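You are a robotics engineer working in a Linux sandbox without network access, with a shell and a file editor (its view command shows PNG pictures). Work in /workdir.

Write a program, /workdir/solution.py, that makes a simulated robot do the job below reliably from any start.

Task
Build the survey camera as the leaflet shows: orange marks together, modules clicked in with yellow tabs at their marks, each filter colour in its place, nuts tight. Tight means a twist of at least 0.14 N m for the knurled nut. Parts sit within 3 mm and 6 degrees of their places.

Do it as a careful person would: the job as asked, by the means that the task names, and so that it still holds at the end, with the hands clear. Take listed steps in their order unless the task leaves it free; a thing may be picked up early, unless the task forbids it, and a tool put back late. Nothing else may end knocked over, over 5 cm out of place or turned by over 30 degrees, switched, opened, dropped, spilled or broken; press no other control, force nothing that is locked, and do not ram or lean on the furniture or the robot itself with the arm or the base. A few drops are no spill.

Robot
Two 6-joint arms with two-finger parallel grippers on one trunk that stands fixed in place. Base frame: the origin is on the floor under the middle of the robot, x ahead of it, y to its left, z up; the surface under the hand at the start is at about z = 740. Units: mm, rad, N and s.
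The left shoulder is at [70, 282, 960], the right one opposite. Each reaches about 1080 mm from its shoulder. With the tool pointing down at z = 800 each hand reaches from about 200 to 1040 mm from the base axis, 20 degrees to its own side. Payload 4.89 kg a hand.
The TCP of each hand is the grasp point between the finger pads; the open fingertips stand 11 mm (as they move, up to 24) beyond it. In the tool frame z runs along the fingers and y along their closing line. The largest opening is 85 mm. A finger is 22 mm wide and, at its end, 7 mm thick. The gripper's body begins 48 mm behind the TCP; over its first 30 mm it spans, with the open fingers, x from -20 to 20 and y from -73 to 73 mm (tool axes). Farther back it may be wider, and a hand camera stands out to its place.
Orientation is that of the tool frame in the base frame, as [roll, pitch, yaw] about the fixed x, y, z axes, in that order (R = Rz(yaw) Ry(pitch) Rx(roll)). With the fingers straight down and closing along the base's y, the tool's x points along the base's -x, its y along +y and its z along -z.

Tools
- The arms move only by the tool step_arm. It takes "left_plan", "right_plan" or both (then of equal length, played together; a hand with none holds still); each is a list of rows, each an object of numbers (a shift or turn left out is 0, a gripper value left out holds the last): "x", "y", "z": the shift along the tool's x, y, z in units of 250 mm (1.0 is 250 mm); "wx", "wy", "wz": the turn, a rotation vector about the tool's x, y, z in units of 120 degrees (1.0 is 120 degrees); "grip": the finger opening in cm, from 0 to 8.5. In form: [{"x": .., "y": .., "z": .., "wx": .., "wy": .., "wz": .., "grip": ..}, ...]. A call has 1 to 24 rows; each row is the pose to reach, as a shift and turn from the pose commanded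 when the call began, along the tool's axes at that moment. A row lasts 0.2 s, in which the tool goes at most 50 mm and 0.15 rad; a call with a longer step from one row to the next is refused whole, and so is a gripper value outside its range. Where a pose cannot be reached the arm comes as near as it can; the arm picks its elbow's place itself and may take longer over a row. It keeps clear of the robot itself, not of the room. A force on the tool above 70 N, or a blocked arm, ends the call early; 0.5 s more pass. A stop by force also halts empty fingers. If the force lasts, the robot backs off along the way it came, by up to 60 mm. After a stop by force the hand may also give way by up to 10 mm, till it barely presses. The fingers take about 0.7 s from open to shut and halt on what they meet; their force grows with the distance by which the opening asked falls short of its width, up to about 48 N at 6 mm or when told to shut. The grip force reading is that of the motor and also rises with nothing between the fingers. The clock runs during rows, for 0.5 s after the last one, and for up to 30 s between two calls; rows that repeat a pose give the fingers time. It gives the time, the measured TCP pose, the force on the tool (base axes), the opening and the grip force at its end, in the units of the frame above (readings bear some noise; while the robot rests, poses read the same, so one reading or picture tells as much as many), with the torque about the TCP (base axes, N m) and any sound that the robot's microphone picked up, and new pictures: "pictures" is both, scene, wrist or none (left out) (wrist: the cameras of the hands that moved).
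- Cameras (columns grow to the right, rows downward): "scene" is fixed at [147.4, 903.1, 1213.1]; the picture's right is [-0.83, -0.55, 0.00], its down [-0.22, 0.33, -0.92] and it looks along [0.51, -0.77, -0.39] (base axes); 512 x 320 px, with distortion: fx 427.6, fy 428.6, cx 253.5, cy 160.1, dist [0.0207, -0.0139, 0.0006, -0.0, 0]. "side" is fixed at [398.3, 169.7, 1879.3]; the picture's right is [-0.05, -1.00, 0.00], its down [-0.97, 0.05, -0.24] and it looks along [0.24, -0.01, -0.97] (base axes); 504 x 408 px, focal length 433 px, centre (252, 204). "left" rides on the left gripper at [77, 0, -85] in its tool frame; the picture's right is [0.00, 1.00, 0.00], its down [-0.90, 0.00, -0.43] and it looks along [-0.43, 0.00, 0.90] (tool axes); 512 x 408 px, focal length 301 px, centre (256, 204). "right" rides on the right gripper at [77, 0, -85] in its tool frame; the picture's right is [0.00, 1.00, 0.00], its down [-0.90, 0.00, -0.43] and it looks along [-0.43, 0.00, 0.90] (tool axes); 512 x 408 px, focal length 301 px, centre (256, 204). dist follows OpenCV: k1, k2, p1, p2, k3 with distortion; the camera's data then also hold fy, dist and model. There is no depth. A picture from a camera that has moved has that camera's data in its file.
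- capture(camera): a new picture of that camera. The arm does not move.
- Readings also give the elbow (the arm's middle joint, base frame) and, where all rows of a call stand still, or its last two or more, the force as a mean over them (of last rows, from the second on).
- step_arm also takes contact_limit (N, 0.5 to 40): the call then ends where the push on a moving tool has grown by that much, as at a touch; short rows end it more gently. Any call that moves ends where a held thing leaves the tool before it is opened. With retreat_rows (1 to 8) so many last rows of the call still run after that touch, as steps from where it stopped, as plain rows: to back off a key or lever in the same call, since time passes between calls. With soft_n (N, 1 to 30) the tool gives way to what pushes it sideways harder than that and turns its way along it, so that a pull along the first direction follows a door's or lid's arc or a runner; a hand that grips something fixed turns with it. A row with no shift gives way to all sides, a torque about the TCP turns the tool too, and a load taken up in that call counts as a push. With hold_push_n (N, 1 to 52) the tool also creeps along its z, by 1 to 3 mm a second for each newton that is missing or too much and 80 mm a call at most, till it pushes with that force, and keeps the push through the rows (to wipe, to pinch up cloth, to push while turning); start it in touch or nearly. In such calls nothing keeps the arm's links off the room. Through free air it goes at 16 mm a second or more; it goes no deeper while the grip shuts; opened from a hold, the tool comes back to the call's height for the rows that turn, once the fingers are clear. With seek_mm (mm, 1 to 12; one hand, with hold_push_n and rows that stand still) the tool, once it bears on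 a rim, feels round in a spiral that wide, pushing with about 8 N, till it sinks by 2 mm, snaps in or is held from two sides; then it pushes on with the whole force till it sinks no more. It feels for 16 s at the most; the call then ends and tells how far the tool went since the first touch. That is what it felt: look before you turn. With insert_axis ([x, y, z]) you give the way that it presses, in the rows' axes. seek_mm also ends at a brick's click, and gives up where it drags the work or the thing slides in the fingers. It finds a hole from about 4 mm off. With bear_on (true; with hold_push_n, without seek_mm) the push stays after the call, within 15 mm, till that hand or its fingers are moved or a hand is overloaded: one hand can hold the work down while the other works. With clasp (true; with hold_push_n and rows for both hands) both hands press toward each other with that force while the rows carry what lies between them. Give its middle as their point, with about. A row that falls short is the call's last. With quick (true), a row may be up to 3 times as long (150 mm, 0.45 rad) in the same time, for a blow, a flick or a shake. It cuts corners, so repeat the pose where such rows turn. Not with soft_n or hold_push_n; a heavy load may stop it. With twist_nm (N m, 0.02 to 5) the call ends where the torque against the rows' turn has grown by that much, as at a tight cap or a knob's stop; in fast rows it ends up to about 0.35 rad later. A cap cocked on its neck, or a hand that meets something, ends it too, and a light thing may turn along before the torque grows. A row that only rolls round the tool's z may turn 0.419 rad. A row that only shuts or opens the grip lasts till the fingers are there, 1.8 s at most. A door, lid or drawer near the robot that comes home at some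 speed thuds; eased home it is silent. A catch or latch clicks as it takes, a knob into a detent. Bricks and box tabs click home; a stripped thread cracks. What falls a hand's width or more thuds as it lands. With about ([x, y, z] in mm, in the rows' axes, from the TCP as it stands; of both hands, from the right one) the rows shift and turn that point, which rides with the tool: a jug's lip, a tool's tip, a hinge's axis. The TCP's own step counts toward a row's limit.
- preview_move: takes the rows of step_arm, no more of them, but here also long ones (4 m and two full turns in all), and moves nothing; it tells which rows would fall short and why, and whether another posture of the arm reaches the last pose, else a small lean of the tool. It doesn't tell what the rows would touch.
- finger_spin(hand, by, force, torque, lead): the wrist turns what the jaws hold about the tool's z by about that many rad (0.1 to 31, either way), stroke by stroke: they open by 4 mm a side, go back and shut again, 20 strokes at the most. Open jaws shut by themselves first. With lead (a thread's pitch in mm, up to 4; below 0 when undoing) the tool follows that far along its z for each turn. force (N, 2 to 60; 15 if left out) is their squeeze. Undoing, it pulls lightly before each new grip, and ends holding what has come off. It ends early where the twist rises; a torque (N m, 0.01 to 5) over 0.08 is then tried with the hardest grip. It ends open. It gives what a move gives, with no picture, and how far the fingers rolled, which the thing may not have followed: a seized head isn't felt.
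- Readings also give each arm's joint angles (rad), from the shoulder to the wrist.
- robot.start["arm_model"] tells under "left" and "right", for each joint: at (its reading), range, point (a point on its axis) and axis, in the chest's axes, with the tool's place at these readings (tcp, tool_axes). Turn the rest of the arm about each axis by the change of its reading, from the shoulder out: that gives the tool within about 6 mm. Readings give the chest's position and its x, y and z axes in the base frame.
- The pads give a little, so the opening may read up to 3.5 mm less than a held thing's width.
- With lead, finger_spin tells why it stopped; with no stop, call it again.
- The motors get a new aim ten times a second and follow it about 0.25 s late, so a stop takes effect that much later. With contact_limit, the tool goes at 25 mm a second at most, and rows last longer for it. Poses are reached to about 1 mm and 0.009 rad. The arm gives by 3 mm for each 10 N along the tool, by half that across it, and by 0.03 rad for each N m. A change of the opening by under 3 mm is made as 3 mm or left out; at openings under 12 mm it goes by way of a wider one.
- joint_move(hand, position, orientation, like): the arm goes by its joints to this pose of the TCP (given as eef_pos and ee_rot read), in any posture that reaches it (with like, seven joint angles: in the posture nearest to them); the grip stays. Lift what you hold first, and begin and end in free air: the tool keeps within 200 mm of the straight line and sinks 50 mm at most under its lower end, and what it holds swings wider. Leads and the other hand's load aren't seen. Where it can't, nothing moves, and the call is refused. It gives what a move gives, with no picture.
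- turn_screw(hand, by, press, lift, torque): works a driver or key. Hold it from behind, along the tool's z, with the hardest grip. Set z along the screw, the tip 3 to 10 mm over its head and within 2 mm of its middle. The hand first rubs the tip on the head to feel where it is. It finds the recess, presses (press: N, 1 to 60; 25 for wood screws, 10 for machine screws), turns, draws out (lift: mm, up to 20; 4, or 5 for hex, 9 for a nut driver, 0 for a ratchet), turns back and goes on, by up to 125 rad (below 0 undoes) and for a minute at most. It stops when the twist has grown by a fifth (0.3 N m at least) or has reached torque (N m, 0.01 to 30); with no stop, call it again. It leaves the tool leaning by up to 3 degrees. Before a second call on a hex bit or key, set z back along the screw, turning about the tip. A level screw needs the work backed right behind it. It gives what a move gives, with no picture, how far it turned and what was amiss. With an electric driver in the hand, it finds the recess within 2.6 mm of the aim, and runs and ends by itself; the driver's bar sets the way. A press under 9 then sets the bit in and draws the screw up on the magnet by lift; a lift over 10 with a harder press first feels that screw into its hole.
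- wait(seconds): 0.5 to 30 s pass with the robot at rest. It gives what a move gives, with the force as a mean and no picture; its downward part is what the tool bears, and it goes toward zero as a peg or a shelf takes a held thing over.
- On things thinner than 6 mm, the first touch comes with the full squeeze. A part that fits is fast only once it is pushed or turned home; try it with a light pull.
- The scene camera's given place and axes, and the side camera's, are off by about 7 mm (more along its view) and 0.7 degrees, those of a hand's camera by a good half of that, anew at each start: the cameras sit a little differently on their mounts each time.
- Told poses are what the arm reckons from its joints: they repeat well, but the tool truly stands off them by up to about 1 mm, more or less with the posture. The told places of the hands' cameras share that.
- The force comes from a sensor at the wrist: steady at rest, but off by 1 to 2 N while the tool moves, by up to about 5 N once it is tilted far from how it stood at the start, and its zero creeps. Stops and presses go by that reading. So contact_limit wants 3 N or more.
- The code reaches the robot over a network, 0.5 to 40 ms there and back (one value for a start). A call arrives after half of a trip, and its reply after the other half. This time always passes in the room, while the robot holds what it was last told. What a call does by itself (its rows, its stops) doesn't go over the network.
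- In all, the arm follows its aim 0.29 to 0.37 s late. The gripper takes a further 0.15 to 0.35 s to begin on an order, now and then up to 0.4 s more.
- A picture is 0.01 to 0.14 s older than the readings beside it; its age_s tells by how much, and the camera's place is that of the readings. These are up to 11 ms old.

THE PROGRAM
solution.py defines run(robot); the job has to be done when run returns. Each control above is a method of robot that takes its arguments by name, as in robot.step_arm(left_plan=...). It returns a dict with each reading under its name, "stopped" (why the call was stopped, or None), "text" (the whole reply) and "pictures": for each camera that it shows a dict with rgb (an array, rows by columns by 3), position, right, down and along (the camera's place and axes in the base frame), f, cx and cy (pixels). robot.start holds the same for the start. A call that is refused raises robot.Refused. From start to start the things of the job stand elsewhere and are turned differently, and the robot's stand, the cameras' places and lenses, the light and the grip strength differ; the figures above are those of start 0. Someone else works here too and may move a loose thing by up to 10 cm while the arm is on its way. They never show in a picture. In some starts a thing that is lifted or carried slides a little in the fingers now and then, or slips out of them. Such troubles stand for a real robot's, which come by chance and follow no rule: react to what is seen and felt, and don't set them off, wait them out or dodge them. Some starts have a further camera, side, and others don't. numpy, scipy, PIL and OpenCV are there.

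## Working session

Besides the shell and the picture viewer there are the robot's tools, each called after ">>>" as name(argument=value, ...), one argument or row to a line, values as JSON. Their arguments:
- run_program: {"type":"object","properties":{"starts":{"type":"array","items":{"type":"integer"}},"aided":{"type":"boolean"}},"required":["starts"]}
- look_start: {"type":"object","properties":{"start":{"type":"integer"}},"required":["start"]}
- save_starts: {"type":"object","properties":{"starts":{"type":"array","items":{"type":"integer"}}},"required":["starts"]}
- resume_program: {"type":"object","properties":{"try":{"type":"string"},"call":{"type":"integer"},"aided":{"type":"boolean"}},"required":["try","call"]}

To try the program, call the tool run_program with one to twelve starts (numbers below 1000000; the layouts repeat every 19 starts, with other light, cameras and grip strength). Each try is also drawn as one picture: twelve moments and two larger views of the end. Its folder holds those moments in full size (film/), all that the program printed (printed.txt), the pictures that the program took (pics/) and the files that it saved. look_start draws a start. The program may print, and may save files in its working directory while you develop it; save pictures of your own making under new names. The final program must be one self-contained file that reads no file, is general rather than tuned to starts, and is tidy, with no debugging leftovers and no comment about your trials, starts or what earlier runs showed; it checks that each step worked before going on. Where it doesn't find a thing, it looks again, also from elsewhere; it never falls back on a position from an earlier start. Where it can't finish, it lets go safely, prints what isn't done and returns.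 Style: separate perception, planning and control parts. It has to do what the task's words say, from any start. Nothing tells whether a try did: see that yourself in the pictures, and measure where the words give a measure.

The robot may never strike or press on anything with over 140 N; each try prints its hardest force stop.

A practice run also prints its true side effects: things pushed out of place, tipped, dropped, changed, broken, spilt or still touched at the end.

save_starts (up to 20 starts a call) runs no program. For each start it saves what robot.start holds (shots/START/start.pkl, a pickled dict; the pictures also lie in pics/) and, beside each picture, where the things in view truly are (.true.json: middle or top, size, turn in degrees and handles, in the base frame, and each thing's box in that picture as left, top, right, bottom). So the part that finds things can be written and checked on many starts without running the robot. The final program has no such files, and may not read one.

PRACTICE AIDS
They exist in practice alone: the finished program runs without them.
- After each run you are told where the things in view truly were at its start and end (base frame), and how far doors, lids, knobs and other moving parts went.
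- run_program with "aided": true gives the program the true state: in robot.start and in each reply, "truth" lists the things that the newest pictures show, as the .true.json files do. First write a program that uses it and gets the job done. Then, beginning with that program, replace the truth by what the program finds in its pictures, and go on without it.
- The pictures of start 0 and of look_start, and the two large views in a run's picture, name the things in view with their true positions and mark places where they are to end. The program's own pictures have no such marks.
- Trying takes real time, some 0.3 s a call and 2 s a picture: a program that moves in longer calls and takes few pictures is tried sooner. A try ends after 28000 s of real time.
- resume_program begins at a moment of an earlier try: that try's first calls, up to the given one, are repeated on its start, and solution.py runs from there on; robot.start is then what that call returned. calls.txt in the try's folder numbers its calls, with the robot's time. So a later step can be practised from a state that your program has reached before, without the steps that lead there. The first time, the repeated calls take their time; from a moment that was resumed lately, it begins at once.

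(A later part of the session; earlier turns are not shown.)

>>> run_program(
  starts=[43,44,45,46,47,48,49,50,51,52,53,54],
  aided=true,
)

```text
start 43: the program ran to its end; ended at 2336 s after 892 calls; force stops 0; side effects: none; picture: runs/017_start43/film.png
truly, at the start (base frame, mm): camera chassis middle [896.0, -81.0, 763.0], turned -168.0 degrees; sensor board middle [913.0, 135.0, 755.0], turned -94.0 degrees; filter cup middle [673.0, -288.0, 752.0], turned -134.0 degrees; filter cup middle [757.0, -265.0, 760.0], turned 111.0 degrees; filter cup middle [666.0, -215.0, 752.0], turned -44.0 degrees; filter cup middle [855.0, -591.0, 752.0], turned 54.0 degrees; filter cup middle [802.0, -533.0, 752.0], turned -83.0 degrees; filter cup middle [833.0, -392.0, 760.0], turned -128.0 degrees; camera cover middle [938.0, -352.0, 766.0], turned -86.0 degrees; sensor module middle [836.0, 222.0, 758.0], turned -69.0 degrees; sensor module middle [827.0, 162.0, 758.0], turned 16.0 degrees; sensor module middle [800.0, 40.0, 758.0], turned -51.0 degrees; sensor module middle [815.0, 331.0, 750.0], turned -173.0 degrees; sensor module middle [750.0, 195.0, 758.0], turned -21.0 degrees; sensor module middle [647.0, 36.0, 750.0], turned 104.0 degrees; knurled nut middle [721.0, -71.0, 746.0], turned -113.0 degrees
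truly, at the end (base frame, mm): camera chassis middle [737.0, -82.0, 763.0], turned -169.0 degrees; sensor board middle [738.0, -82.0, 755.0], turned -169.0 degrees; filter cup middle [778.0, -48.0, 766.0], turned -122.0 degrees; filter cup middle [787.0, -97.0, 766.0], turned -13.0 degrees; filter cup middle [733.0, -58.0, 766.0], turned -33.0 degrees; filter cup middle [742.0, -107.0, 766.0], turned 79.0 degrees; filter cup middle [688.0, -66.0, 766.0], turned -102.0 degrees; filter cup middle [697.0, -116.0, 766.0], turned -101.0 degrees; camera cover middle [737.0, -81.0, 771.0], turned -169.0 degrees; sensor module middle [688.0, -66.0, 760.0], turned -169.0 degrees; sensor module middle [743.0, -106.0, 760.0], turned -169.0 degrees; sensor module middle [778.0, -48.0, 760.0], turned -168.0 degrees; sensor module middle [733.0, -57.0, 760.0], turned -168.0 degrees; sensor module middle [788.0, -97.0, 760.0], turned -168.0 degrees; sensor module middle [698.0, -115.0, 760.0], turned -169.0 degrees; knurled nut middle [799.0, -28.0, 783.0], turned -44.0 degrees
DONE 18 of 18 [] 2336.3

start 44: the program ran to its end; ended at 2107 s after 970 calls; force stops 0; side effects: none; picture: runs/017_start44/film.png
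truly, at the start (base frame, mm): camera chassis middle [811.0, 8.0, 763.0], turned 175.0 degrees; sensor board middle [813.0, 246.0, 755.0], turned -180.0 degrees; filter cup middle [552.0, -274.0, 752.0], turned -45.0 degrees; filter cup middle [637.0, -302.0, 760.0], turned 79.0 degrees; filter cup middle [665.0, -130.0, 760.0], turned -146.0 degrees; filter cup middle [751.0, -447.0, 752.0], turned 132.0 degrees; filter cup middle [568.0, -30.0, 752.0], turned -50.0 degrees; filter cup middle [641.0, -52.0, 752.0], turned -62.0 degrees; camera cover middle [806.0, -225.0, 766.0], turned -88.0 degrees; sensor module middle [708.0, 386.0, 758.0], turned -38.0 degrees; sensor module middle [699.0, 299.0, 758.0], turned -106.0 degrees; sensor module middle [705.0, 199.0, 758.0], turned -119.0 degrees; sensor module middle [618.0, 385.0, 758.0], turned -114.0 degrees; sensor module middle [604.0, 265.0, 758.0], turned -97.0 degrees; sensor module middle [739.0, 127.0, 750.0], turned 114.0 degrees; knurled nut middle [633.0, 140.0, 746.0], turned -85.0 degrees
truly, at the end (base frame, mm): camera chassis middle [782.0, 7.0, 763.0], turned 176.0 degrees; sensor board middle [782.0, 7.0, 755.0], turned 176.0 degrees; filter cup middle [552.0, -274.0, 752.0], turned -45.0 degrees; filter cup middle [637.0, -302.0, 760.0], turned 79.0 degrees; filter cup middle [665.0, -130.0, 760.0], turned -146.0 degrees; filter cup middle [751.0, -447.0, 752.0], turned 132.0 degrees; filter cup middle [568.0, -30.0, 752.0], turned -50.0 degrees; filter cup middle [641.0, -52.0, 752.0], turned -62.0 degrees; camera cover middle [806.0, -225.0, 766.0], turned -88.0 degrees; sensor module middle [780.0, -18.0, 760.0], turned 177.0 degrees; sensor module middle [784.0, 32.0, 760.0], turned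 176.0 degrees; sensor module middle [738.0, 35.0, 760.0], turned 176.0 degrees; sensor module middle [830.0, 29.0, 760.0], turned 177.0 degrees; sensor module middle [734.0, -15.0, 760.0], turned 176.0 degrees; sensor module middle [826.0, -21.0, 760.0], turned 176.0 degrees; knurled nut middle [633.0, 140.0, 746.0], turned -85.0 degrees
DONE 7 of 7 [] 2106.7

start 45: the program ran to its end; ended at 3181 s after 1317 calls; force stops 1, the hardest at 70 N; side effects: none; picture: runs/017_start45/film.png
truly, at the start (base frame, mm): camera chassis middle [877.0, -41.0, 763.0], turned 180.0 degrees; sensor board middle [883.0, 274.0, 755.0], turned -94.0 degrees; filter cup middle [580.0, -205.0, 752.0], turned 64.0 degrees; filter cup middle [810.0, -443.0, 752.0], turned 19.0 degrees; filter cup middle [763.0, -367.0, 760.0], turned -169.0 degrees; filter cup middle [686.0, -443.0, 752.0], turned 40.0 degrees; filter cup middle [720.0, 2.0, 752.0], turned 55.0 degrees; filter cup middle [702.0, -296.0, 760.0], turned 98.0 degrees; camera cover middle [856.0, -275.0, 766.0], turned -88.0 degrees; sensor module middle [803.0, 369.0, 758.0], turned 39.0 degrees; sensor module middle [804.0, 321.0, 758.0], turned -79.0 degrees; sensor module middle [806.0, 204.0, 758.0], turned -60.0 degrees; sensor module middle [751.0, 366.0, 758.0], turned -35.0 degrees; sensor module middle [714.0, 268.0, 758.0], turned -174.0 degrees; sensor module middle [797.0, 98.0, 750.0], turned 129.0 degrees; knurled nut middle [665.0, 29.0, 746.0], turned 131.0 degrees
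truly, at the end (base frame, mm): camera chassis middle [789.0, 5.0, 763.0], turned -178.0 degrees; sensor board middle [789.0, 5.0, 755.0], turned -178.0 degrees; filter cup middle [834.0, 32.0, 766.0], turned 111.0 degrees; filter cup middle [837.0, -18.0, 766.0], turned -16.0 degrees; filter cup middle [789.0, 29.0, 766.0], turned -58.0 degrees; filter cup middle [791.0, -20.0, 766.0], turned 72.0 degrees; filter cup middle [742.0, 27.0, 766.0], turned 56.0 degrees; filter cup middle [744.0, -22.0, 766.0], turned 145.0 degrees; camera cover middle [790.0, 5.0, 771.0], turned -178.0 degrees; sensor module middle [742.0, 28.0, 760.0], turned -178.0 degrees; sensor module middle [836.0, -18.0, 760.0], turned -178.0 degrees; sensor module middle [790.0, -20.0, 760.0], turned -177.0 degrees; sensor module middle [788.0, 30.0, 760.0], turned -178.0 degrees; sensor module middle [744.0, -22.0, 760.0], turned -177.0 degrees; sensor module middle [834.0, 32.0, 760.0], turned -178.0 degrees; knurled nut middle [720.0, -39.0, 783.0], turned -177.0 degrees
DONE 18 of 18 [] 3181.3

start 46: the program ran to its end; ended at 2517 s after 1018 calls; force stops 0; side effects: none; picture: runs/017_start46/film.png
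truly, at the start (base frame, mm): camera chassis middle [953.0, -49.0, 763.0], turned 97.0 degrees; sensor board middle [913.0, 185.0, 755.0], turned -94.0 degrees; filter cup middle [767.0, -178.0, 752.0], turned -174.0 degrees; filter cup middle [834.0, -518.0, 752.0], turned -65.0 degrees; filter cup middle [854.0, -131.0, 752.0], turned 97.0 degrees; filter cup middle [749.0, -331.0, 760.0], turned 153.0 degrees; filter cup middle [777.0, -95.0, 752.0], turned 15.0 degrees; filter cup middle [666.0, -248.0, 752.0], turned 177.0 degrees; camera cover middle [906.0, -325.0, 766.0], turned -88.0 degrees; sensor module middle [746.0, 283.0, 758.0], turned -19.0 degrees; sensor module middle [788.0, 206.0, 758.0], turned 64.0 degrees; sensor module middle [820.0, 84.0, 758.0], turned 59.0 degrees; sensor module middle [706.0, 380.0, 750.0], turned 25.0 degrees; sensor module middle [647.0, 162.0, 750.0], turned 33.0 degrees; sensor module middle [709.0, 92.0, 758.0], turned -14.0 degrees; knurled nut middle [705.0, -3.0, 746.0], turned -102.0 degrees
truly, at the end (base frame, mm): camera chassis middle [794.0, -53.0, 763.0], turned 96.0 degrees; sensor board middle [794.0, -54.0, 755.0], turned 96.0 degrees; filter cup middle [824.0, -96.0, 766.0], turned 57.0 degrees; filter cup middle [775.0, -102.0, 766.0], turned 1.0 degrees; filter cup middle [818.0, -51.0, 766.0], turned 73.0 degrees; filter cup middle [770.0, -56.0, 766.0], turned -156.0 degrees; filter cup middle [814.0, -5.0, 766.0], turned 50.0 degrees; filter cup middle [764.0, -12.0, 766.0], turned 137.0 degrees; camera cover middle [793.0, -54.0, 771.0], turned 96.0 degrees; sensor module middle [819.0, -51.0, 760.0], turned 97.0 degrees; sensor module middle [774.0, -102.0, 760.0], turned 96.0 degrees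; sensor module middle [824.0, -97.0, 760.0], turned 97.0 degrees; sensor module middle [764.0, -11.0, 760.0], turned 95.0 degrees; sensor module middle [769.0, -56.0, 760.0], turned 96.0 degrees; sensor module middle [814.0, -5.0, 760.0], turned 94.0 degrees; knurled nut middle [827.0, 22.0, 783.0], turned -122.0 degrees
DONE 18 of 18 [] 2516.6

start 47: the program ran to its end; ended at 2166 s after 983 calls; force stops 0; side effects: none; picture: runs/017_start47/film.png
truly, at the start (base frame, mm): camera chassis middle [900.0, -70.0, 763.0], turned -2.0 degrees; sensor board middle [913.0, 185.0, 755.0], turned -94.0 degrees; filter cup middle [665.0, -211.0, 752.0], turned -35.0 degrees; filter cup middle [747.0, -398.0, 760.0], turned -143.0 degrees; filter cup middle [653.0, -281.0, 752.0], turned 12.0 degrees; filter cup middle [769.0, -517.0, 752.0], turned 135.0 degrees; filter cup middle [737.0, -329.0, 760.0], turned -124.0 degrees; filter cup middle [651.0, -397.0, 752.0], turned 139.0 degrees; camera cover middle [906.0, -325.0, 766.0], turned -88.0 degrees; sensor module middle [879.0, 351.0, 750.0], turned -152.0 degrees; sensor module middle [788.0, 171.0, 758.0], turned 173.0 degrees; sensor module middle [822.0, 111.0, 758.0], turned -120.0 degrees; sensor module middle [644.0, 256.0, 750.0], turned -174.0 degrees; sensor module middle [748.0, 235.0, 758.0], turned -122.0 degrees; sensor module middle [723.0, 84.0, 758.0], turned -70.0 degrees; knurled nut middle [731.0, -81.0, 746.0], turned -97.0 degrees
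truly, at the end (base frame, mm): camera chassis middle [787.0, -51.0, 763.0], turned -2.0 degrees; sensor board middle [787.0, -52.0, 755.0], turned -2.0 degrees; filter cup middle [665.0, -211.0, 752.0], turned -35.0 degrees; filter cup middle [747.0, -398.0, 760.0], turned -143.0 degrees; filter cup middle [653.0, -281.0, 752.0], turned 12.0 degrees; filter cup middle [769.0, -517.0, 752.0], turned 135.0 degrees; filter cup middle [737.0, -329.0, 760.0], turned -124.0 degrees; filter cup middle [651.0, -397.0, 752.0], turned 139.0 degrees; camera cover middle [906.0, -325.0, 766.0], turned -88.0 degrees; sensor module middle [786.0, -77.0, 760.0], turned -2.0 degrees; sensor module middle [788.0, -27.0, 760.0], turned -1.0 degrees; sensor module middle [742.0, -25.0, 760.0], turned -2.0 degrees; sensor module middle [740.0, -75.0, 760.0], turned -3.0 degrees; sensor module middle [801.0, 68.0, 767.0], turned -124.0 degrees; sensor module middle [834.0, -29.0, 760.0], turned -2.0 degrees; knurled nut middle [727.0, -145.0, 746.0], turned -100.0 degrees
DONE 6 of 7 [] 2165.8

start 48: the program ran to its end; ended at 3069 s after 1134 calls; force stops 0; side effects: none; picture: runs/017_start48/film.png
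truly, at the start (base frame, mm): camera chassis middle [759.0, 93.0, 763.0], turned -80.0 degrees; sensor board middle [773.0, 373.0, 755.0], turned -95.0 degrees; filter cup middle [642.0, 127.0, 752.0], turned 53.0 degrees; filter cup middle [502.0, -182.0, 752.0], turned 142.0 degrees; filter cup middle [650.0, -1.0, 752.0], turned -45.0 degrees; filter cup middle [571.0, -89.0, 760.0], turned 119.0 degrees; filter cup middle [572.0, 19.0, 752.0], turned -51.0 degrees; filter cup middle [604.0, -356.0, 752.0], turned 34.0 degrees; camera cover middle [670.0, -207.0, 766.0], turned 15.0 degrees; sensor module middle [625.0, 444.0, 758.0], turned 92.0 degrees; sensor module middle [670.0, 391.0, 758.0], turned 171.0 degrees; sensor module middle [679.0, 347.0, 758.0], turned -4.0 degrees; sensor module middle [582.0, 461.0, 758.0], turned 8.0 degrees; sensor module middle [574.0, 369.0, 758.0], turned -34.0 degrees; sensor module middle [567.0, 311.0, 758.0], turned 16.0 degrees; knurled nut middle [605.0, 205.0, 746.0], turned -53.0 degrees
truly, at the end (base frame, mm): camera chassis middle [757.0, 96.0, 763.0], turned -80.0 degrees; sensor board middle [758.0, 97.0, 755.0], turned -80.0 degrees; filter cup middle [642.0, 127.0, 752.0], turned 53.0 degrees; filter cup middle [502.0, -182.0, 752.0], turned 142.0 degrees; filter cup middle [650.0, -1.0, 752.0], turned -45.0 degrees; filter cup middle [571.0, -89.0, 760.0], turned 119.0 degrees; filter cup middle [602.0, -122.0, 760.0], turned -175.0 degrees; filter cup middle [604.0, -356.0, 752.0], turned 34.0 degrees; camera cover middle [670.0, -208.0, 766.0], turned 15.0 degrees; sensor module middle [725.0, 138.0, 760.0], turned -80.0 degrees; sensor module middle [783.0, 101.0, 760.0], turned -81.0 degrees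; sensor module middle [775.0, 147.0, 760.0], turned -79.0 degrees; sensor module middle [791.0, 56.0, 760.0], turned -81.0 degrees; sensor module middle [733.0, 93.0, 760.0], turned -80.0 degrees; sensor module middle [741.0, 47.0, 760.0], turned -80.0 degrees; knurled nut middle [605.0, 205.0, 746.0], turned -53.0 degrees
DONE 7 of 13 [] 3069.3

start 49: the program ran to its end; ended at 4292 s after 1857 calls; force stops 0; side effects: none; picture: runs/017_start49/film.png
truly, at the start (base frame, mm): camera chassis middle [774.0, 27.0, 763.0], turned -31.0 degrees; sensor board middle [825.0, 280.0, 755.0], turned -91.0 degrees; filter cup middle [727.0, -155.0, 760.0], turned -73.0 degrees; filter cup middle [646.0, -370.0, 752.0], turned 82.0 degrees; filter cup middle [552.0, -280.0, 752.0], turned 158.0 degrees; filter cup middle [556.0, -209.0, 752.0], turned -4.0 degrees; filter cup middle [649.0, -226.0, 760.0], turned -165.0 degrees; filter cup middle [700.0, -279.0, 760.0], turned 104.0 degrees; camera cover middle [821.0, -212.0, 766.0], turned -87.0 degrees; sensor module middle [718.0, 368.0, 758.0], turned -64.0 degrees; sensor module middle [695.0, 298.0, 758.0], turned 52.0 degrees; sensor module middle [739.0, 205.0, 758.0], turned 9.0 degrees; sensor module middle [690.0, 448.0, 750.0], turned 158.0 degrees; sensor module middle [564.0, 273.0, 750.0], turned -73.0 degrees; sensor module middle [626.0, 170.0, 758.0], turned 150.0 degrees; knurled nut middle [618.0, 109.0, 746.0], turned -95.0 degrees
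truly, at the end (base frame, mm): camera chassis middle [774.0, 25.0, 763.0], turned -31.0 degrees; sensor board middle [776.0, 29.0, 759.0], turned -25.0 degrees; filter cup middle [727.0, -155.0, 760.0], turned -73.0 degrees; filter cup middle [646.0, -370.0, 752.0], turned 82.0 degrees; filter cup middle [552.0, -280.0, 752.0], turned 158.0 degrees; filter cup middle [556.0, -209.0, 752.0], turned -4.0 degrees; filter cup middle [649.0, -226.0, 760.0], turned -165.0 degrees; filter cup middle [700.0, -279.0, 760.0], turned 104.0 degrees; camera cover middle [821.0, -212.0, 766.0], turned -87.0 degrees; sensor module middle [828.0, 32.0, 767.0], turned -25.0 degrees; sensor module middle [745.0, 71.0, 761.0], turned -25.0 degrees; sensor module middle [786.0, 52.0, 764.0], turned -25.0 degrees; sensor module middle [765.0, 6.0, 764.0], turned -25.0 degrees; sensor module middle [712.0, 56.0, 759.0], turned 80.0 degrees; sensor module middle [724.0, 26.0, 761.0], turned -25.0 degrees; knurled nut middle [618.0, 109.0, 746.0], turned -95.0 degrees
DONE 6 of 7 [] 4292.3

start 50: the program ran to its end; ended at 4176 s after 1796 calls; force stops 0; side effects: none; picture: runs/017_start50/film.png
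truly, at the start (base frame, mm): camera chassis middle [763.0, -55.0, 763.0], turned 142.0 degrees; sensor board middle [806.0, 178.0, 755.0], turned -87.0 degrees; filter cup middle [531.0, -116.0, 752.0], turned -66.0 degrees; filter cup middle [858.0, -183.0, 752.0], turned 174.0 degrees; filter cup middle [491.0, -55.0, 752.0], turned 31.0 degrees; filter cup middle [510.0, -216.0, 752.0], turned 124.0 degrees; filter cup middle [628.0, -99.0, 752.0], turned 87.0 degrees; filter cup middle [679.0, -303.0, 760.0], turned -94.0 degrees; camera cover middle [797.0, -351.0, 766.0], turned -86.0 degrees; sensor module middle [688.0, 260.0, 758.0], turned -73.0 degrees; sensor module middle [667.0, 201.0, 758.0], turned 148.0 degrees; sensor module middle [661.0, 149.0, 758.0], turned 179.0 degrees; sensor module middle [598.0, 289.0, 758.0], turned 168.0 degrees; sensor module middle [615.0, 214.0, 758.0], turned -6.0 degrees; sensor module middle [570.0, 47.0, 750.0], turned 26.0 degrees; knurled nut middle [640.0, -41.0, 746.0], turned -83.0 degrees
truly, at the end (base frame, mm): camera chassis middle [764.0, -50.0, 763.0], turned 141.0 degrees; sensor board middle [764.0, -50.0, 755.0], turned 142.0 degrees; filter cup middle [816.0, -60.0, 766.0], turned -74.0 degrees; filter cup middle [785.0, -97.0, 766.0], turned -90.0 degrees; filter cup middle [780.0, -30.0, 766.0], turned 7.0 degrees; filter cup middle [748.0, -70.0, 766.0], turned 141.0 degrees; filter cup middle [744.0, -1.0, 766.0], turned 31.0 degrees; filter cup middle [713.0, -41.0, 766.0], turned -88.0 degrees; camera cover middle [764.0, -50.0, 771.0], turned 141.0 degrees; sensor module middle [784.0, -98.0, 760.0], turned 141.0 degrees; sensor module middle [815.0, -59.0, 760.0], turned 141.0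 degrees; sensor module middle [779.0, -31.0, 760.0], turned 141.0 degrees; sensor module middle [743.0, -2.0, 760.0], turned 141.0 degrees; sensor module middle [712.0, -41.0, 760.0], turned 142.0 degrees; sensor module middle [748.0, -70.0, 760.0], turned 141.0 degrees; knurled nut middle [683.0, -38.0, 783.0], turned -62.0 degrees
DONE 17 of 18 [] 4176.3

start 51: the program ran to its end; ended at 3819 s after 1519 calls; force stops 0; side effects: none; picture: runs/017_start51/film.png
truly, at the start (base frame, mm): camera chassis middle [895.0, -30.0, 763.0], turned -38.0 degrees; sensor board middle [913.0, 194.0, 755.0], turned -171.0 degrees; filter cup middle [791.0, -288.0, 760.0], turned 101.0 degrees; filter cup middle [805.0, -223.0, 760.0], turned -43.0 degrees; filter cup middle [680.0, -86.0, 752.0], turned -71.0 degrees; filter cup middle [797.0, -356.0, 760.0], turned -2.0 degrees; filter cup middle [651.0, -270.0, 752.0], turned 59.0 degrees; filter cup middle [915.0, -437.0, 752.0], turned 166.0 degrees; camera cover middle [906.0, -275.0, 766.0], turned -88.0 degrees; sensor module middle [774.0, 320.0, 758.0], turned 7.0 degrees; sensor module middle [776.0, 247.0, 758.0], turned -125.0 degrees; sensor module middle [803.0, 165.0, 758.0], turned -30.0 degrees; sensor module middle [752.0, 400.0, 750.0], turned 161.0 degrees; sensor module middle [664.0, 264.0, 750.0], turned -114.0 degrees; sensor module middle [649.0, 191.0, 750.0], turned -166.0 degrees; knurled nut middle [761.0, 46.0, 746.0], turned -49.0 degrees
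truly, at the end (base frame, mm): camera chassis middle [744.0, 47.0, 772.0], turned -9.0 degrees; sensor board middle [745.0, 47.0, 764.0], turned -9.0 degrees; filter cup middle [791.0, -288.0, 760.0], turned 101.0 degrees; filter cup middle [805.0, -223.0, 760.0], turned -43.0 degrees; filter cup middle [680.0, -86.0, 752.0], turned -71.0 degrees; filter cup middle [797.0, -356.0, 760.0], turned -2.0 degrees; filter cup middle [651.0, -270.0, 752.0], turned 59.0 degrees; filter cup middle [915.0, -437.0, 752.0], turned 166.0 degrees; camera cover middle [906.0, -275.0, 766.0], turned -88.0 degrees; sensor module middle [775.0, 321.0, 758.0], turned 7.0 degrees; sensor module middle [749.0, 71.0, 771.0], turned -9.0 degrees; sensor module middle [727.0, -104.0, 750.0], turned 50.0 degrees; sensor module middle [738.0, 20.0, 768.0], turned 115.0 degrees; sensor module middle [664.0, 264.0, 750.0], turned -114.0 degrees; sensor module middle [703.0, 79.0, 773.0], turned -9.0 degrees; knurled nut middle [673.0, 66.0, 747.0], turned -48.0 degrees
DONE 3 of 7 [] 3819.1

start 52: the program did not end by itself; ended at 1444 s after 739 calls; force stops 1, the hardest at 70 N; side effects: none; picture: runs/017_start52/film.png
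truly, at the start (base frame, mm): camera chassis middle [938.0, 61.0, 763.0], turned -175.0 degrees; sensor board middle [966.0, 251.0, 755.0], turned 68.0 degrees; filter cup middle [705.0, -190.0, 752.0], turned -107.0 degrees; filter cup middle [705.0, -286.0, 752.0], turned 7.0 degrees; filter cup middle [741.0, 42.0, 752.0], turned 0.0 degrees; filter cup middle [817.0, -314.0, 760.0], turned 12.0 degrees; filter cup middle [921.0, -407.0, 752.0], turned 21.0 degrees; filter cup middle [722.0, -401.0, 752.0], turned -61.0 degrees; camera cover middle [910.0, -194.0, 766.0], turned 13.0 degrees; sensor module middle [864.0, 444.0, 750.0], turned -146.0 degrees; sensor module middle [837.0, 293.0, 758.0], turned 80.0 degrees; sensor module middle [823.0, 212.0, 758.0], turned 1.0 degrees; sensor module middle [788.0, 453.0, 750.0], turned 62.0 degrees; sensor module middle [695.0, 300.0, 750.0], turned 97.0 degrees; sensor module middle [760.0, 120.0, 750.0], turned 59.0 degrees; knurled nut middle [700.0, 92.0, 746.0], turned 102.0 degrees
truly, at the end (base frame, mm): camera chassis middle [782.0, 28.0, 763.0], turned -177.0 degrees; sensor board middle [782.0, 29.0, 755.0], turned -177.0 degrees; filter cup middle [827.0, 57.0, 766.0], turned -51.0 degrees; filter cup middle [830.0, 7.0, 766.0], turned -35.0 degrees; filter cup middle [782.0, 53.0, 766.0], turned -16.0 degrees; filter cup middle [784.0, 4.0, 766.0], turned 90.0 degrees; filter cup middle [735.0, 51.0, 766.0], turned 39.0 degrees; filter cup middle [744.0, -466.0, 752.0], turned -60.0 degrees; camera cover middle [910.0, -194.0, 766.0], turned 13.0 degrees; sensor module middle [784.0, 4.0, 760.0], turned -176.0 degrees; sensor module middle [781.0, 54.0, 760.0], turned -178.0 degrees; sensor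 module middle [738.0, 2.0, 760.0], turned -177.0 degrees; sensor module middle [735.0, 52.0, 760.0], turned -177.0 degrees; sensor module middle [830.0, 6.0, 760.0], turned -178.0 degrees; sensor module middle [827.0, 56.0, 760.0], turned -177.0 degrees; knurled nut middle [700.0, 92.0, 746.0], turned 102.0 degrees

start 53: the program ran to its end; ended at 3871 s after 1566 calls; force stops 0; side effects: survey green on the floor; picture: runs/017_start53/film.png
truly, at the start (base frame, mm): camera chassis middle [724.0, -37.0, 763.0], turned -90.0 degrees; sensor board middle [745.0, 219.0, 755.0], turned -92.0 degrees; filter cup middle [514.0, -266.0, 752.0], turned 133.0 degrees; filter cup middle [632.0, -101.0, 752.0], turned -72.0 degrees; filter cup middle [825.0, 2.0, 752.0], turned -116.0 degrees; filter cup middle [613.0, -466.0, 752.0], turned 116.0 degrees; filter cup middle [584.0, -313.0, 760.0], turned 102.0 degrees; filter cup middle [641.0, -206.0, 760.0], turned 95.0 degrees; camera cover middle [756.0, -275.0, 766.0], turned -88.0 degrees; sensor module middle [637.0, 385.0, 750.0], turned 145.0 degrees; sensor module middle [656.0, 218.0, 758.0], turned -55.0 degrees; sensor module middle [699.0, 117.0, 758.0], turned 128.0 degrees; sensor module middle [536.0, 305.0, 758.0], turned 1.0 degrees; sensor module middle [637.0, 265.0, 758.0], turned -96.0 degrees; sensor module middle [554.0, 147.0, 758.0], turned 78.0 degrees; knurled nut middle [611.0, 50.0, 746.0], turned -140.0 degrees
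truly, at the end (base frame, mm): 
DONE 9 of 13 [] 3871.3

start 54: the program ran to its end; ended at 3214 s after 1566 calls; force stops 0; side effects: none; picture: runs/017_start54/film.png
truly, at the start (base frame, mm): camera chassis middle [858.0, -77.0, 763.0], turned 110.0 degrees; sensor board middle [861.0, 142.0, 755.0], turned -99.0 degrees; filter cup middle [601.0, -434.0, 752.0], turned -114.0 degrees; filter cup middle [728.0, -480.0, 752.0], turned 171.0 degrees; filter cup middle [677.0, -252.0, 760.0], turned -126.0 degrees; filter cup middle [730.0, -402.0, 760.0], turned 10.0 degrees; filter cup middle [720.0, -309.0, 760.0], turned 113.0 degrees; filter cup middle [736.0, -29.0, 752.0], turned -27.0 degrees; camera cover middle [856.0, -325.0, 766.0], turned -88.0 degrees; sensor module middle [753.0, 255.0, 758.0], turned -70.0 degrees; sensor module middle [753.0, 185.0, 758.0], turned -105.0 degrees; sensor module middle [677.0, -26.0, 750.0], turned -80.0 degrees; sensor module middle [660.0, 351.0, 750.0], turned 152.0 degrees; sensor module middle [614.0, 197.0, 750.0], turned -132.0 degrees; sensor module middle [598.0, 43.0, 750.0], turned 6.0 degrees; knurled nut middle [594.0, -108.0, 746.0], turned -6.0 degrees
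truly, at the end (base frame, mm): camera chassis middle [791.0, -45.0, 763.0], turned 111.0 degrees; sensor board middle [791.0, -44.0, 755.0], turned 111.0 degrees; filter cup middle [831.0, -77.0, 766.0], turned 129.0 degrees; filter cup middle [785.0, -95.0, 766.0], turned 120.0 degrees; filter cup middle [815.0, -35.0, 766.0], turned -150.0 degrees; filter cup middle [768.0, -53.0, 766.0], turned -12.0 degrees; filter cup middle [664.0, 173.0, 760.0], turned -150.0 degrees; filter cup middle [752.0, -10.0, 766.0], turned -20.0 degrees; camera cover middle [856.0, -325.0, 766.0], turned -88.0 degrees; sensor module middle [831.0, -78.0, 760.0], turned 111.0 degrees; sensor module middle [751.0, -10.0, 760.0], turned 112.0 degrees; sensor module middle [815.0, -35.0, 760.0], turned 112.0 degrees; sensor module middle [784.0, -96.0, 760.0], turned 110.0 degrees; sensor module middle [798.0, 8.0, 760.0], turned 111.0 degrees; sensor module middle [768.0, -53.0, 760.0], turned 111.0 degrees; knurled nut middle [594.0, -108.0, 746.0], turned -6.0 degrees
DONE 12 of 13 [] 3213.8
```

```bash
cd /workdir; ls; wc -l src/*.py; ls runs | tail -20; ls runs/017_start52
```

```text
__pycache__
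dev
pics
runs
shots
solution.py
src
start0
v
   112 src/a_geometry.py
   404 src/b_models.py
   207 src/c_fit.py
   270 src/c_kfind.py
   148 src/c_lstray.py
   256 src/c_scene.py
   393 src/d_plan.py
   141 src/f_control.py
   403 src/g_job.py
  2334 total
016_start26
016_start33
016_start36
016_start38
016_start39
016_start40
016_start41
016_start42
017_start43
017_start44
017_start45
017_start46
017_start47
017_start48
017_start49
017_start50
017_start51
017_start52
017_start53
017_start54
calls.txt
film
film.png
hunt141.pkl
hunt496.pkl
hunt520.pkl
hunt544.pkl
hunt573.pkl
hunt608.pkl
hunt633.pkl
hunt658.pkl
hunt683.pkl
hunt708.pkl
log.pkl
pics
printed.txt
solution.py
trace.txt
```

```bash
cd /workdir; cat src/g_job.py
```

```text
# ======================================================================================
# Control: looking, and moving parts about
# ======================================================================================

PARKED = np.array([450.0, 480.0, 1000.0])    # the left hand; the right one mirrors it
SURVEY = [(600, 150), (780, 150), (780, 450), (600, 450)]
SURVEY_Z = 1055.0
# Viewpoints on a part: the camera's distance, heading and tilt (degrees), and how far aside it looks.
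CALIBRATION = [(230, 0, 0, 0), (190, 55, 0, -55), (240, 35, 28, 40), (240, -35, 28, -40), (280, -55, 0, 90)]
SECOND_LOOKS = [(240, 0, 0, 0), (330, 35, 0, 130), (330, -35, 0, -130), (220, 0, 25, 0)]
ALL_ROUND = [(0, 8, 0), (110, 8, 0), (-110, 8, 0), (0, -22, 0)]


class Handler:
    """Works with one hand at a time while the other is parked."""

    def __init__(self, robot):
        self.hands = {LEFT: Hand(robot, 'left'), RIGHT: Hand(robot, 'right')}
        self.hand = self.hands[RIGHT]
        self.scene = Scene()
        self.move = None    # the move that last took hold of a part
        self.calibrated = False

    def use(self, side):
        if side != self.hand.side:
            self.park()
            self.hand = self.hands[side]

    def park(self):
        self.travel(tool_pose(PARKED * (1, self.hand.side, 1), 0.0))

    def travel(self, target, gap=None):
        hand = self.hand
        points = tool_points(round(max(hand.gap, gap or 0)))
        if hand.load:
            points = np.vstack([points, hull_of(hand.load.kind, hand.load.pose)])
        stopped = hand.follow(route(self.scene, hand.side, hand.aim, target, points, 28.0 if hand.load else 45.0), gap)
        self.check_load()
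        if stopped:
            raise Setback(f'the {hand.name} arm stopped on its way: {stopped}')

    def check_load(self):
        hand = self.hand
        if hand.load and hand.gap < 3.0:
            name, hand.load = hand.load.name, None
            self.scene.lost_at = hand.pose[:2, 3]
            raise Lost(f'the {name} slipped from the fingers')

    def look(self):
        view = self.hand.look()
        if self.hand.load:
            view.paint(view.hidden, hull_of(self.hand.load.kind, view.tool @ self.hand.load.pose, margin=2.5))
        return view

    def look_at(self, part, distance, heading, tilt, aside):
        side, point = self.hand.side, apply(part.pose, UP * part.kind.face)
        tool = viewpoint(side, point, distance, np.radians(heading), np.radians(tilt), aside)
        self.travel(drawn_back(self.scene, side, tool, tool_points(85)), None if self.hand.load else 85.0)
        return self.look()

    def survey(self, shift):
        """Pictures of the whole bench from high up, for each hand."""
        views = {}
        for side in (-self.hand.side, self.hand.side):
            self.use(side)
            views[side] = []
            for x, y in SURVEY:
                self.travel(tool_pose((x + shift[0], side * (y + shift[1]), SURVEY_Z), 0.0), 85.0)
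                views[side].append(self.look())
        return views

    def take_stock(self, attempt=0):
        """Surveys the bench, from other places at each attempt, and hunts for what is missing."""
        scene, by_side = self.scene, self.survey(45 * min(attempt, 1) * direction(2.4 * attempt))
        views = by_side[LEFT] + by_side[RIGHT]
        if not self.calibrated:
            scene.read_long_parts(views)
            if scene.assembly is None:
                raise Lost('the chassis was not found')
            scene.bench_z = float(np.mean([self.calibrate(side) for side in (self.hand.side, -self.hand.side)]))
            self.calibrated = True
            for side, hand in self.hands.items():
                for view in by_side[side]:
                    view.set_mount(hand.mount)
        scene.read_all(views)
        for sought in scene.missing():
            if scene.wanted()[sought.kind, sought.colour]:
                self.hunt(sought, views)
            if any(part.stray for part in scene.long_parts()):
                return
        self.sight(scene.assembly, here=False)

    def hunt(self, sought, views):
        """Looks from all round at the places where the survey's views hint at a missing part."""
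        for point in self.scene.stray_places(views, sought)[:3]:
            self.use(LEFT if point[1] > 0 else RIGHT)
            guess = replace(sought, pose=make_pose(point - UP * sought.kind.face))
            near = [self.look_at(guess, 190 + sought.kind.radius, *stand) for stand in ALL_ROUND]
            part = find_stray(self.scene.evidence(near), self.scene.relief(), sought, point)
            if part:
                return self.scene.add_stray(part, near, views)
            self.scene.misses.append(point[:2])
        return None

    def calibrate(self, side):
        """Finds how a hand's camera sits, from views round a long part. Tells the bench's height."""
        self.use(side)
        for part in sorted(self.scene.long_parts(), key=lambda part: -side * part.place[1]):
            views = [self.look_at(part, *stand) for stand in CALIBRATION]
            seen = {view: find_long_part(view, part.kind, part.place, 25, BENCH_Z, LEVEL) for view in views}
            views = [view for view in views if seen[view]]
            if len(views) >= 4:
                mount, fit = fit_mount(views, part.kind.edges, [seen[view].pose for view in views], np.eye(4))
                if fit.score > 0.5:
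                    self.hand.mount = mount
                    return fit.pose[2, 3] - TRAY_FLOOR * (fit.pose[2, 3] > BENCH_Z + TRAY_FLOOR / 2)
        raise Lost(f'the {self.hand.name} camera could not be calibrated')

    def views_of(self, part, here=True):
        """Pictures of a part: from where the hand stands if here, then from other viewpoints."""
        if here:
            yield self.look()
        for stand in SECOND_LOOKS:
            yield self.look_at(part, *stand)

    def sight(self, part, here=True):
        """Finds a part anew, and looks till its way round is beyond doubt."""
        for count, view in enumerate(self.views_of(part, here)):
            seen = self.scene.refind(view, part, 135 if count else 70)
            if seen and (seen.kind.mark is None or seen.mark > PLAIN_MARK):
                return seen
            part = seen or part
        self.scene.lose(part, part.place)
        raise Lost(f'the {part.name} is not where it was')

    def check_from_above(self, move):
        """Looks at the part from over it. Gives the move as amended."""
        self.travel(hovering(move.pick.pose @ move.hold), move.pick.gap)
        part = self.sight(move.part)
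        move = amended(self.scene, move, part)
        if move is None or (part.kind is MODULE and move.step and part.mark < PLAIN_TAB):
            raise Setback(f'the {part.name} lies otherwise than planned')
        return move

    def grip(self, move):
        """Closes the fingers on a part. Gives the move as amended."""
        self.use(move.side)
        self.scene.misses.append(move.part.place)
        move = move if move.part.stray else self.check_from_above(move)
        hand, part, tool = self.hand, move.part, move.pick.pose @ move.hold
        failure, slack = (Lost, 9.0) if part.stray else (Setback, 0.0)
        self.travel(hovering(tool), move.pick.gap)
        hand.align(hovering(tool), 0.6)
        way = tool[:3, 3] - hovering(tool)[:3, 3]
        if not hand.glide(shifted(hand.aim, way), 5.0, contact_limit=6.0):
            hand.align(tool, 0.8)
        elif not part.stray or np.linalg.norm(tool[:3, 3] - hand.pose[:3, 3]) > 6:
            hand.glide(shifted(hand.aim, -way / 2), 15.0)
            raise failure(f'the fingers met something on their way down to the {part.name}')
        miss = apply(inverse(hand.pose) @ tool, (0, 0, 24.0)) - (0, 0, 24.0)
        hand.set_gap(0.0)
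        if not max(move.grip.width - 4.0 - slack, 3.0 if part.stray else 1.0) < hand.gap < move.grip.width + 2.5 + slack:
            hand.set_gap(move.pick.gap)
            hand.glide(shifted(hand.aim, -way / 2), 15.0)
            raise failure(f'the fingers did not close on the {part.name}')
        self.scene.misses.pop()
        hand.load = replace(part, pose=shifted(inverse(move.hold), miss * (1, 0, 1)))
        self.move = move
        return move

    def take(self, move):
        move = self.grip(move)
        self.scene.forget(move.part)
        self.hand.rise()
        self.check_load()
        return move

    def release(self, gap):
        self.hand.set_gap(gap)
        self.hand.load = None
        self.hand.rise()

    def set_down(self, stance):
        """Stands the part in the fingers on the bench or a tray."""
        hand, part = self.hand, self.hand.load
        tool = stance.pose @ inverse(part.pose)
        self.travel(raised(tool, HOVER))
        if not hand.sink(tool[2, 3] + 6, 5.0, 6.0):
            hand.sink(tool[2, 3] - 6, 2.0, 4.0)
        self.check_load()
        if hand.load_z > stance.pose[2, 3] + 8:
            raise Blocked(f'the place for the {part.name} is not free')
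        self.release(stance.gap)
        self.scene.loose.append(replace(part, pose=stance.pose))

    def relocate(self, move):
        self.set_down(self.take(move).place)
        if move.part.stray:
            self.take_stock()

    def drag(self, move):
        """Slides the assembly over the bench."""
        move = self.grip(move)
        hand = self.hand
        stopped = hand.glide(raised(move.place.pose @ move.hold, 0.5), 5.0, contact_limit=14.0)
        pose = hand.pose @ hand.load.pose
        self.release(move.place.gap)
        self.scene.assembly = replace(move.part, pose=flat_pose(*pose[:2, 3], self.scene.bench_z, yaw_of(pose)))
        self.sight(self.scene.assembly, here=False)
        if stopped:
            raise Setback('the chassis met something on its way')


# ======================================================================================
# Control: the job
# ======================================================================================

CLICK_FORCES = (25.0, 38.0, 50.0)
PATIENCE = 24          # moves and recoveries for one step
# How far over its seat a part stands once it is in its socket or on its thread, before it goes home.
ENTERED = {MODULE: (-2.0, 3.9), NUT: (2.5, 7.0)}
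TIGHT = 0.14           # N m
TIGHTENING = 0.20
TIGHTENING_PUSHES = (12.0, 16.0, 20.0, 24.0)


class Builder(Handler):
    """Follows the leaflet."""

    def __init__(self, robot):
        super().__init__(robot)
        self.faults = []

    def advance(self):
        """Does the next step of the leaflet, or what makes way for it."""
        scene = self.scene
        move = plan_rescue(scene) or (None if scene.done else plan_drag(scene))
        move = move or plan_fitting(scene, self.hand.side) or plan_drag(scene) or plan_easing(scene)
        if move is None:
            raise Lost(f'no {next_steps(scene)[0].kind.name} can be brought to its place')
        if move.step:
            self.fit(move)
        elif move.part is scene.assembly:
            self.drag(move)
        else:
            self.relocate(move)

    def fit(self, move):
        """Takes a part to its seat. The assembly is sighted from over the seat: past a small part
        in the fingers, or before a long one is fetched."""
        scene, step = self.scene, move.step
        seat = inverse(scene.assembly.pose) @ move.place.pose
        over_seat = raised(move.place.pose @ move.hold, HOVER)
        self.use(move.side)
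        if step.kind.mark:
            self.travel(viewpoint(move.side, move.place.pose[:3, 3], 215, heading_of(over_seat)), 85.0)
            self.sight(scene.assembly)
        move = self.take(move)
        if not step.kind.mark:
            self.travel(over_seat)
            self.sight(scene.assembly)
        seat = scene.assembly.pose @ seat
        if not best_stance(move.side, [seat], move.grip, move.hold, scene.obstacles()):
            raise Setback('the chassis lies otherwise than planned')
        self.insert(step, seat)
        if step.kind is NUT:
            self.run_down(step, seat)
            self.tighten(step)
        self.release(move.place.gap)
        self.confirm(step)

    def insert(self, step, seat):
        hand = self.hand
        tool = seat @ inverse(hand.load.pose)
        self.travel(raised(tool, HOVER))
        hand.align(raised(tool, HOVER), 0.6)
        if hand.sink(tool[2, 3] + step.kind.entry + 3, 5.0, 6.0):
            raise Setback(f'the {step.name} met something on its way down')
        hand.align(raised(tool, step.kind.entry + 3))
        low, high = ENTERED.get(step.kind, (-2.5, 2.0))
        hand.heard = ''
        if not hand.sink(tool[2, 3] + low - 3, 2.0, 4.0):
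            raise Setback(f'the {step.name} found nothing to stand on')
        for seek in ({}, {'seek_mm': 4}):
            hand.press(6.0 if step.kind is NUT and not seek else 10.0, **seek)
            self.check_load()
            if low < hand.load_z - seat[2, 3] < high and (step.kind is not MODULE or self.click()):
                return
            if hand.load_z - seat[2, 3] < low:
                break
            hand.press(4.0)
        raise Setback(f'the {step.name} did not go in')

    def click(self):
        for force in CLICK_FORCES:
            if 'snap' not in self.hand.heard:
                self.hand.press(force)
        return 'snap' in self.hand.heard

    def run_down(self, step, seat):
        """Spins a nut down till it stops at the end of its thread. One that doesn't is taken off."""
        hand, rolled, stalls = self.hand, 0.0, 0
        seated = raised(hand.aim, seat[2, 3] - hand.load_z + 1.5)
        while rolled < 2 * THREAD_TURN and stalls < 4:
            angle, stopped = hand.spin(20.0)
            rolled += angle
            stalls += bool(stopped) or angle < 1.0
            self.check_load()
            hand.swing(raised(seated, max(THREAD_TURN - rolled, 0) * THREAD_PITCH / (2 * np.pi)))
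            if 'twist' in (stopped or '') and rolled > 0.75 * THREAD_TURN:
                return
        for _ in range(4):
            hand.spin(-20.0)
            if hand.gap < self.move.grip.width + 2.5:
                raise Setback(f'the {step.name} did not run down')
            hand.swing(make_pose(hand.aim[:3, 3], seated[:3, :3]))
        hand.load = None
        raise Lost(f'the {step.name} did not come off again')

    def tighten(self, step):
        """Tightens a nut. The push keeps the assembly from turning along."""
        hand, start, most = self.hand, self.hand.aim, 0.0
        for push in TIGHTENING_PUSHES:
            most = max(most, hand.wrench(TIGHTENING, push))
            if most >= TIGHTENING:
                break
            hand.set_gap(self.move.place.gap)
            hand.swing(start)
        if most < TIGHT + 0.02:
            self.faults.append(f'the {step.name} is not tight')

    def confirm(self, step):
        """Ticks a step off once a picture shows it done."""
        assembly = replace(self.scene.assembly, kind=assembly_kind(self.scene.done + [step]))
        for view in self.views_of(assembly):
            seen = refind_long_part(view, assembly, self.scene.bench_z)
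            if seen and shows_fitted(view, step, seen.pose):
                self.scene.done.append(step)
                self.scene.assembly = seen
                return
        raise Lost(f'the {step.name} does not show in its place')

    def put_back(self):
        """Gets the hand up and empty."""
        hand = self.hand
        if hand.pose[2, 3] < self.scene.bench_z + 100:
            hand.rise()
        self.check_load()
        if hand.load:
            for stance in itertools.islice(resting_places(self.scene, self.move), 4):
                with contextlib.suppress(Blocked):
                    self.set_down(stance)
                    return self.scene.misses.append(stance.pose[:2, 3])
            raise Setback(f'the {hand.load.name} could not be put down')
        return None

    def recover(self, setback, attempt):
        """Puts down what is held, and looks again at as much as is in doubt."""
        scene, held = self.scene, self.hand.load
        self.put_back()
        if isinstance(setback, Lost) or scene.doubtful() or scene.missing() or attempt % 4 == 3:
            self.take_stock(attempt)
        elif held:
            self.sight(scene.assembly, here=False)

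    def build(self):
        """Works till the leaflet is through, or till a step has failed too often."""
        setback, setbacks, turns = Lost(), 0, 0
        while self.scene.steps_left and turns < PATIENCE:
            done = len(self.scene.done)
            try:
                if setback:
                    self.recover(setback, setbacks)
                else:
                    self.advance()
                setback = None
            except Setback as new:
                print(f'Trying again: {new}.')
                setback, setbacks = new, setbacks + 1
            setbacks, turns = (0, 0) if len(self.scene.done) > done else (setbacks, turns + 1)

    def withdraw(self):
        """Leaves both hands empty and clear of the work."""
        with contextlib.suppress(Setback):
            self.put_back()
        with contextlib.suppress(Setback):
            if self.hand.load:
                self.travel(raised(self.move.pick.pose @ self.move.hold, HOVER))
                self.hand.sink(self.hand.pose[2, 3] - HOVER - 10, 2.0, 4.0)
                self.release(self.move.pick.gap)
            self.park()


def run(robot):
    builder = Builder(robot)
    try:
        builder.build()
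    finally:
        builder.withdraw()
    undone = [f'the {step.name} is not fitted' for step in builder.scene.steps_left] + builder.faults
    print('\n'.join(f'Not done: {item}.' for item in undone) or 'The camera is built.')
```

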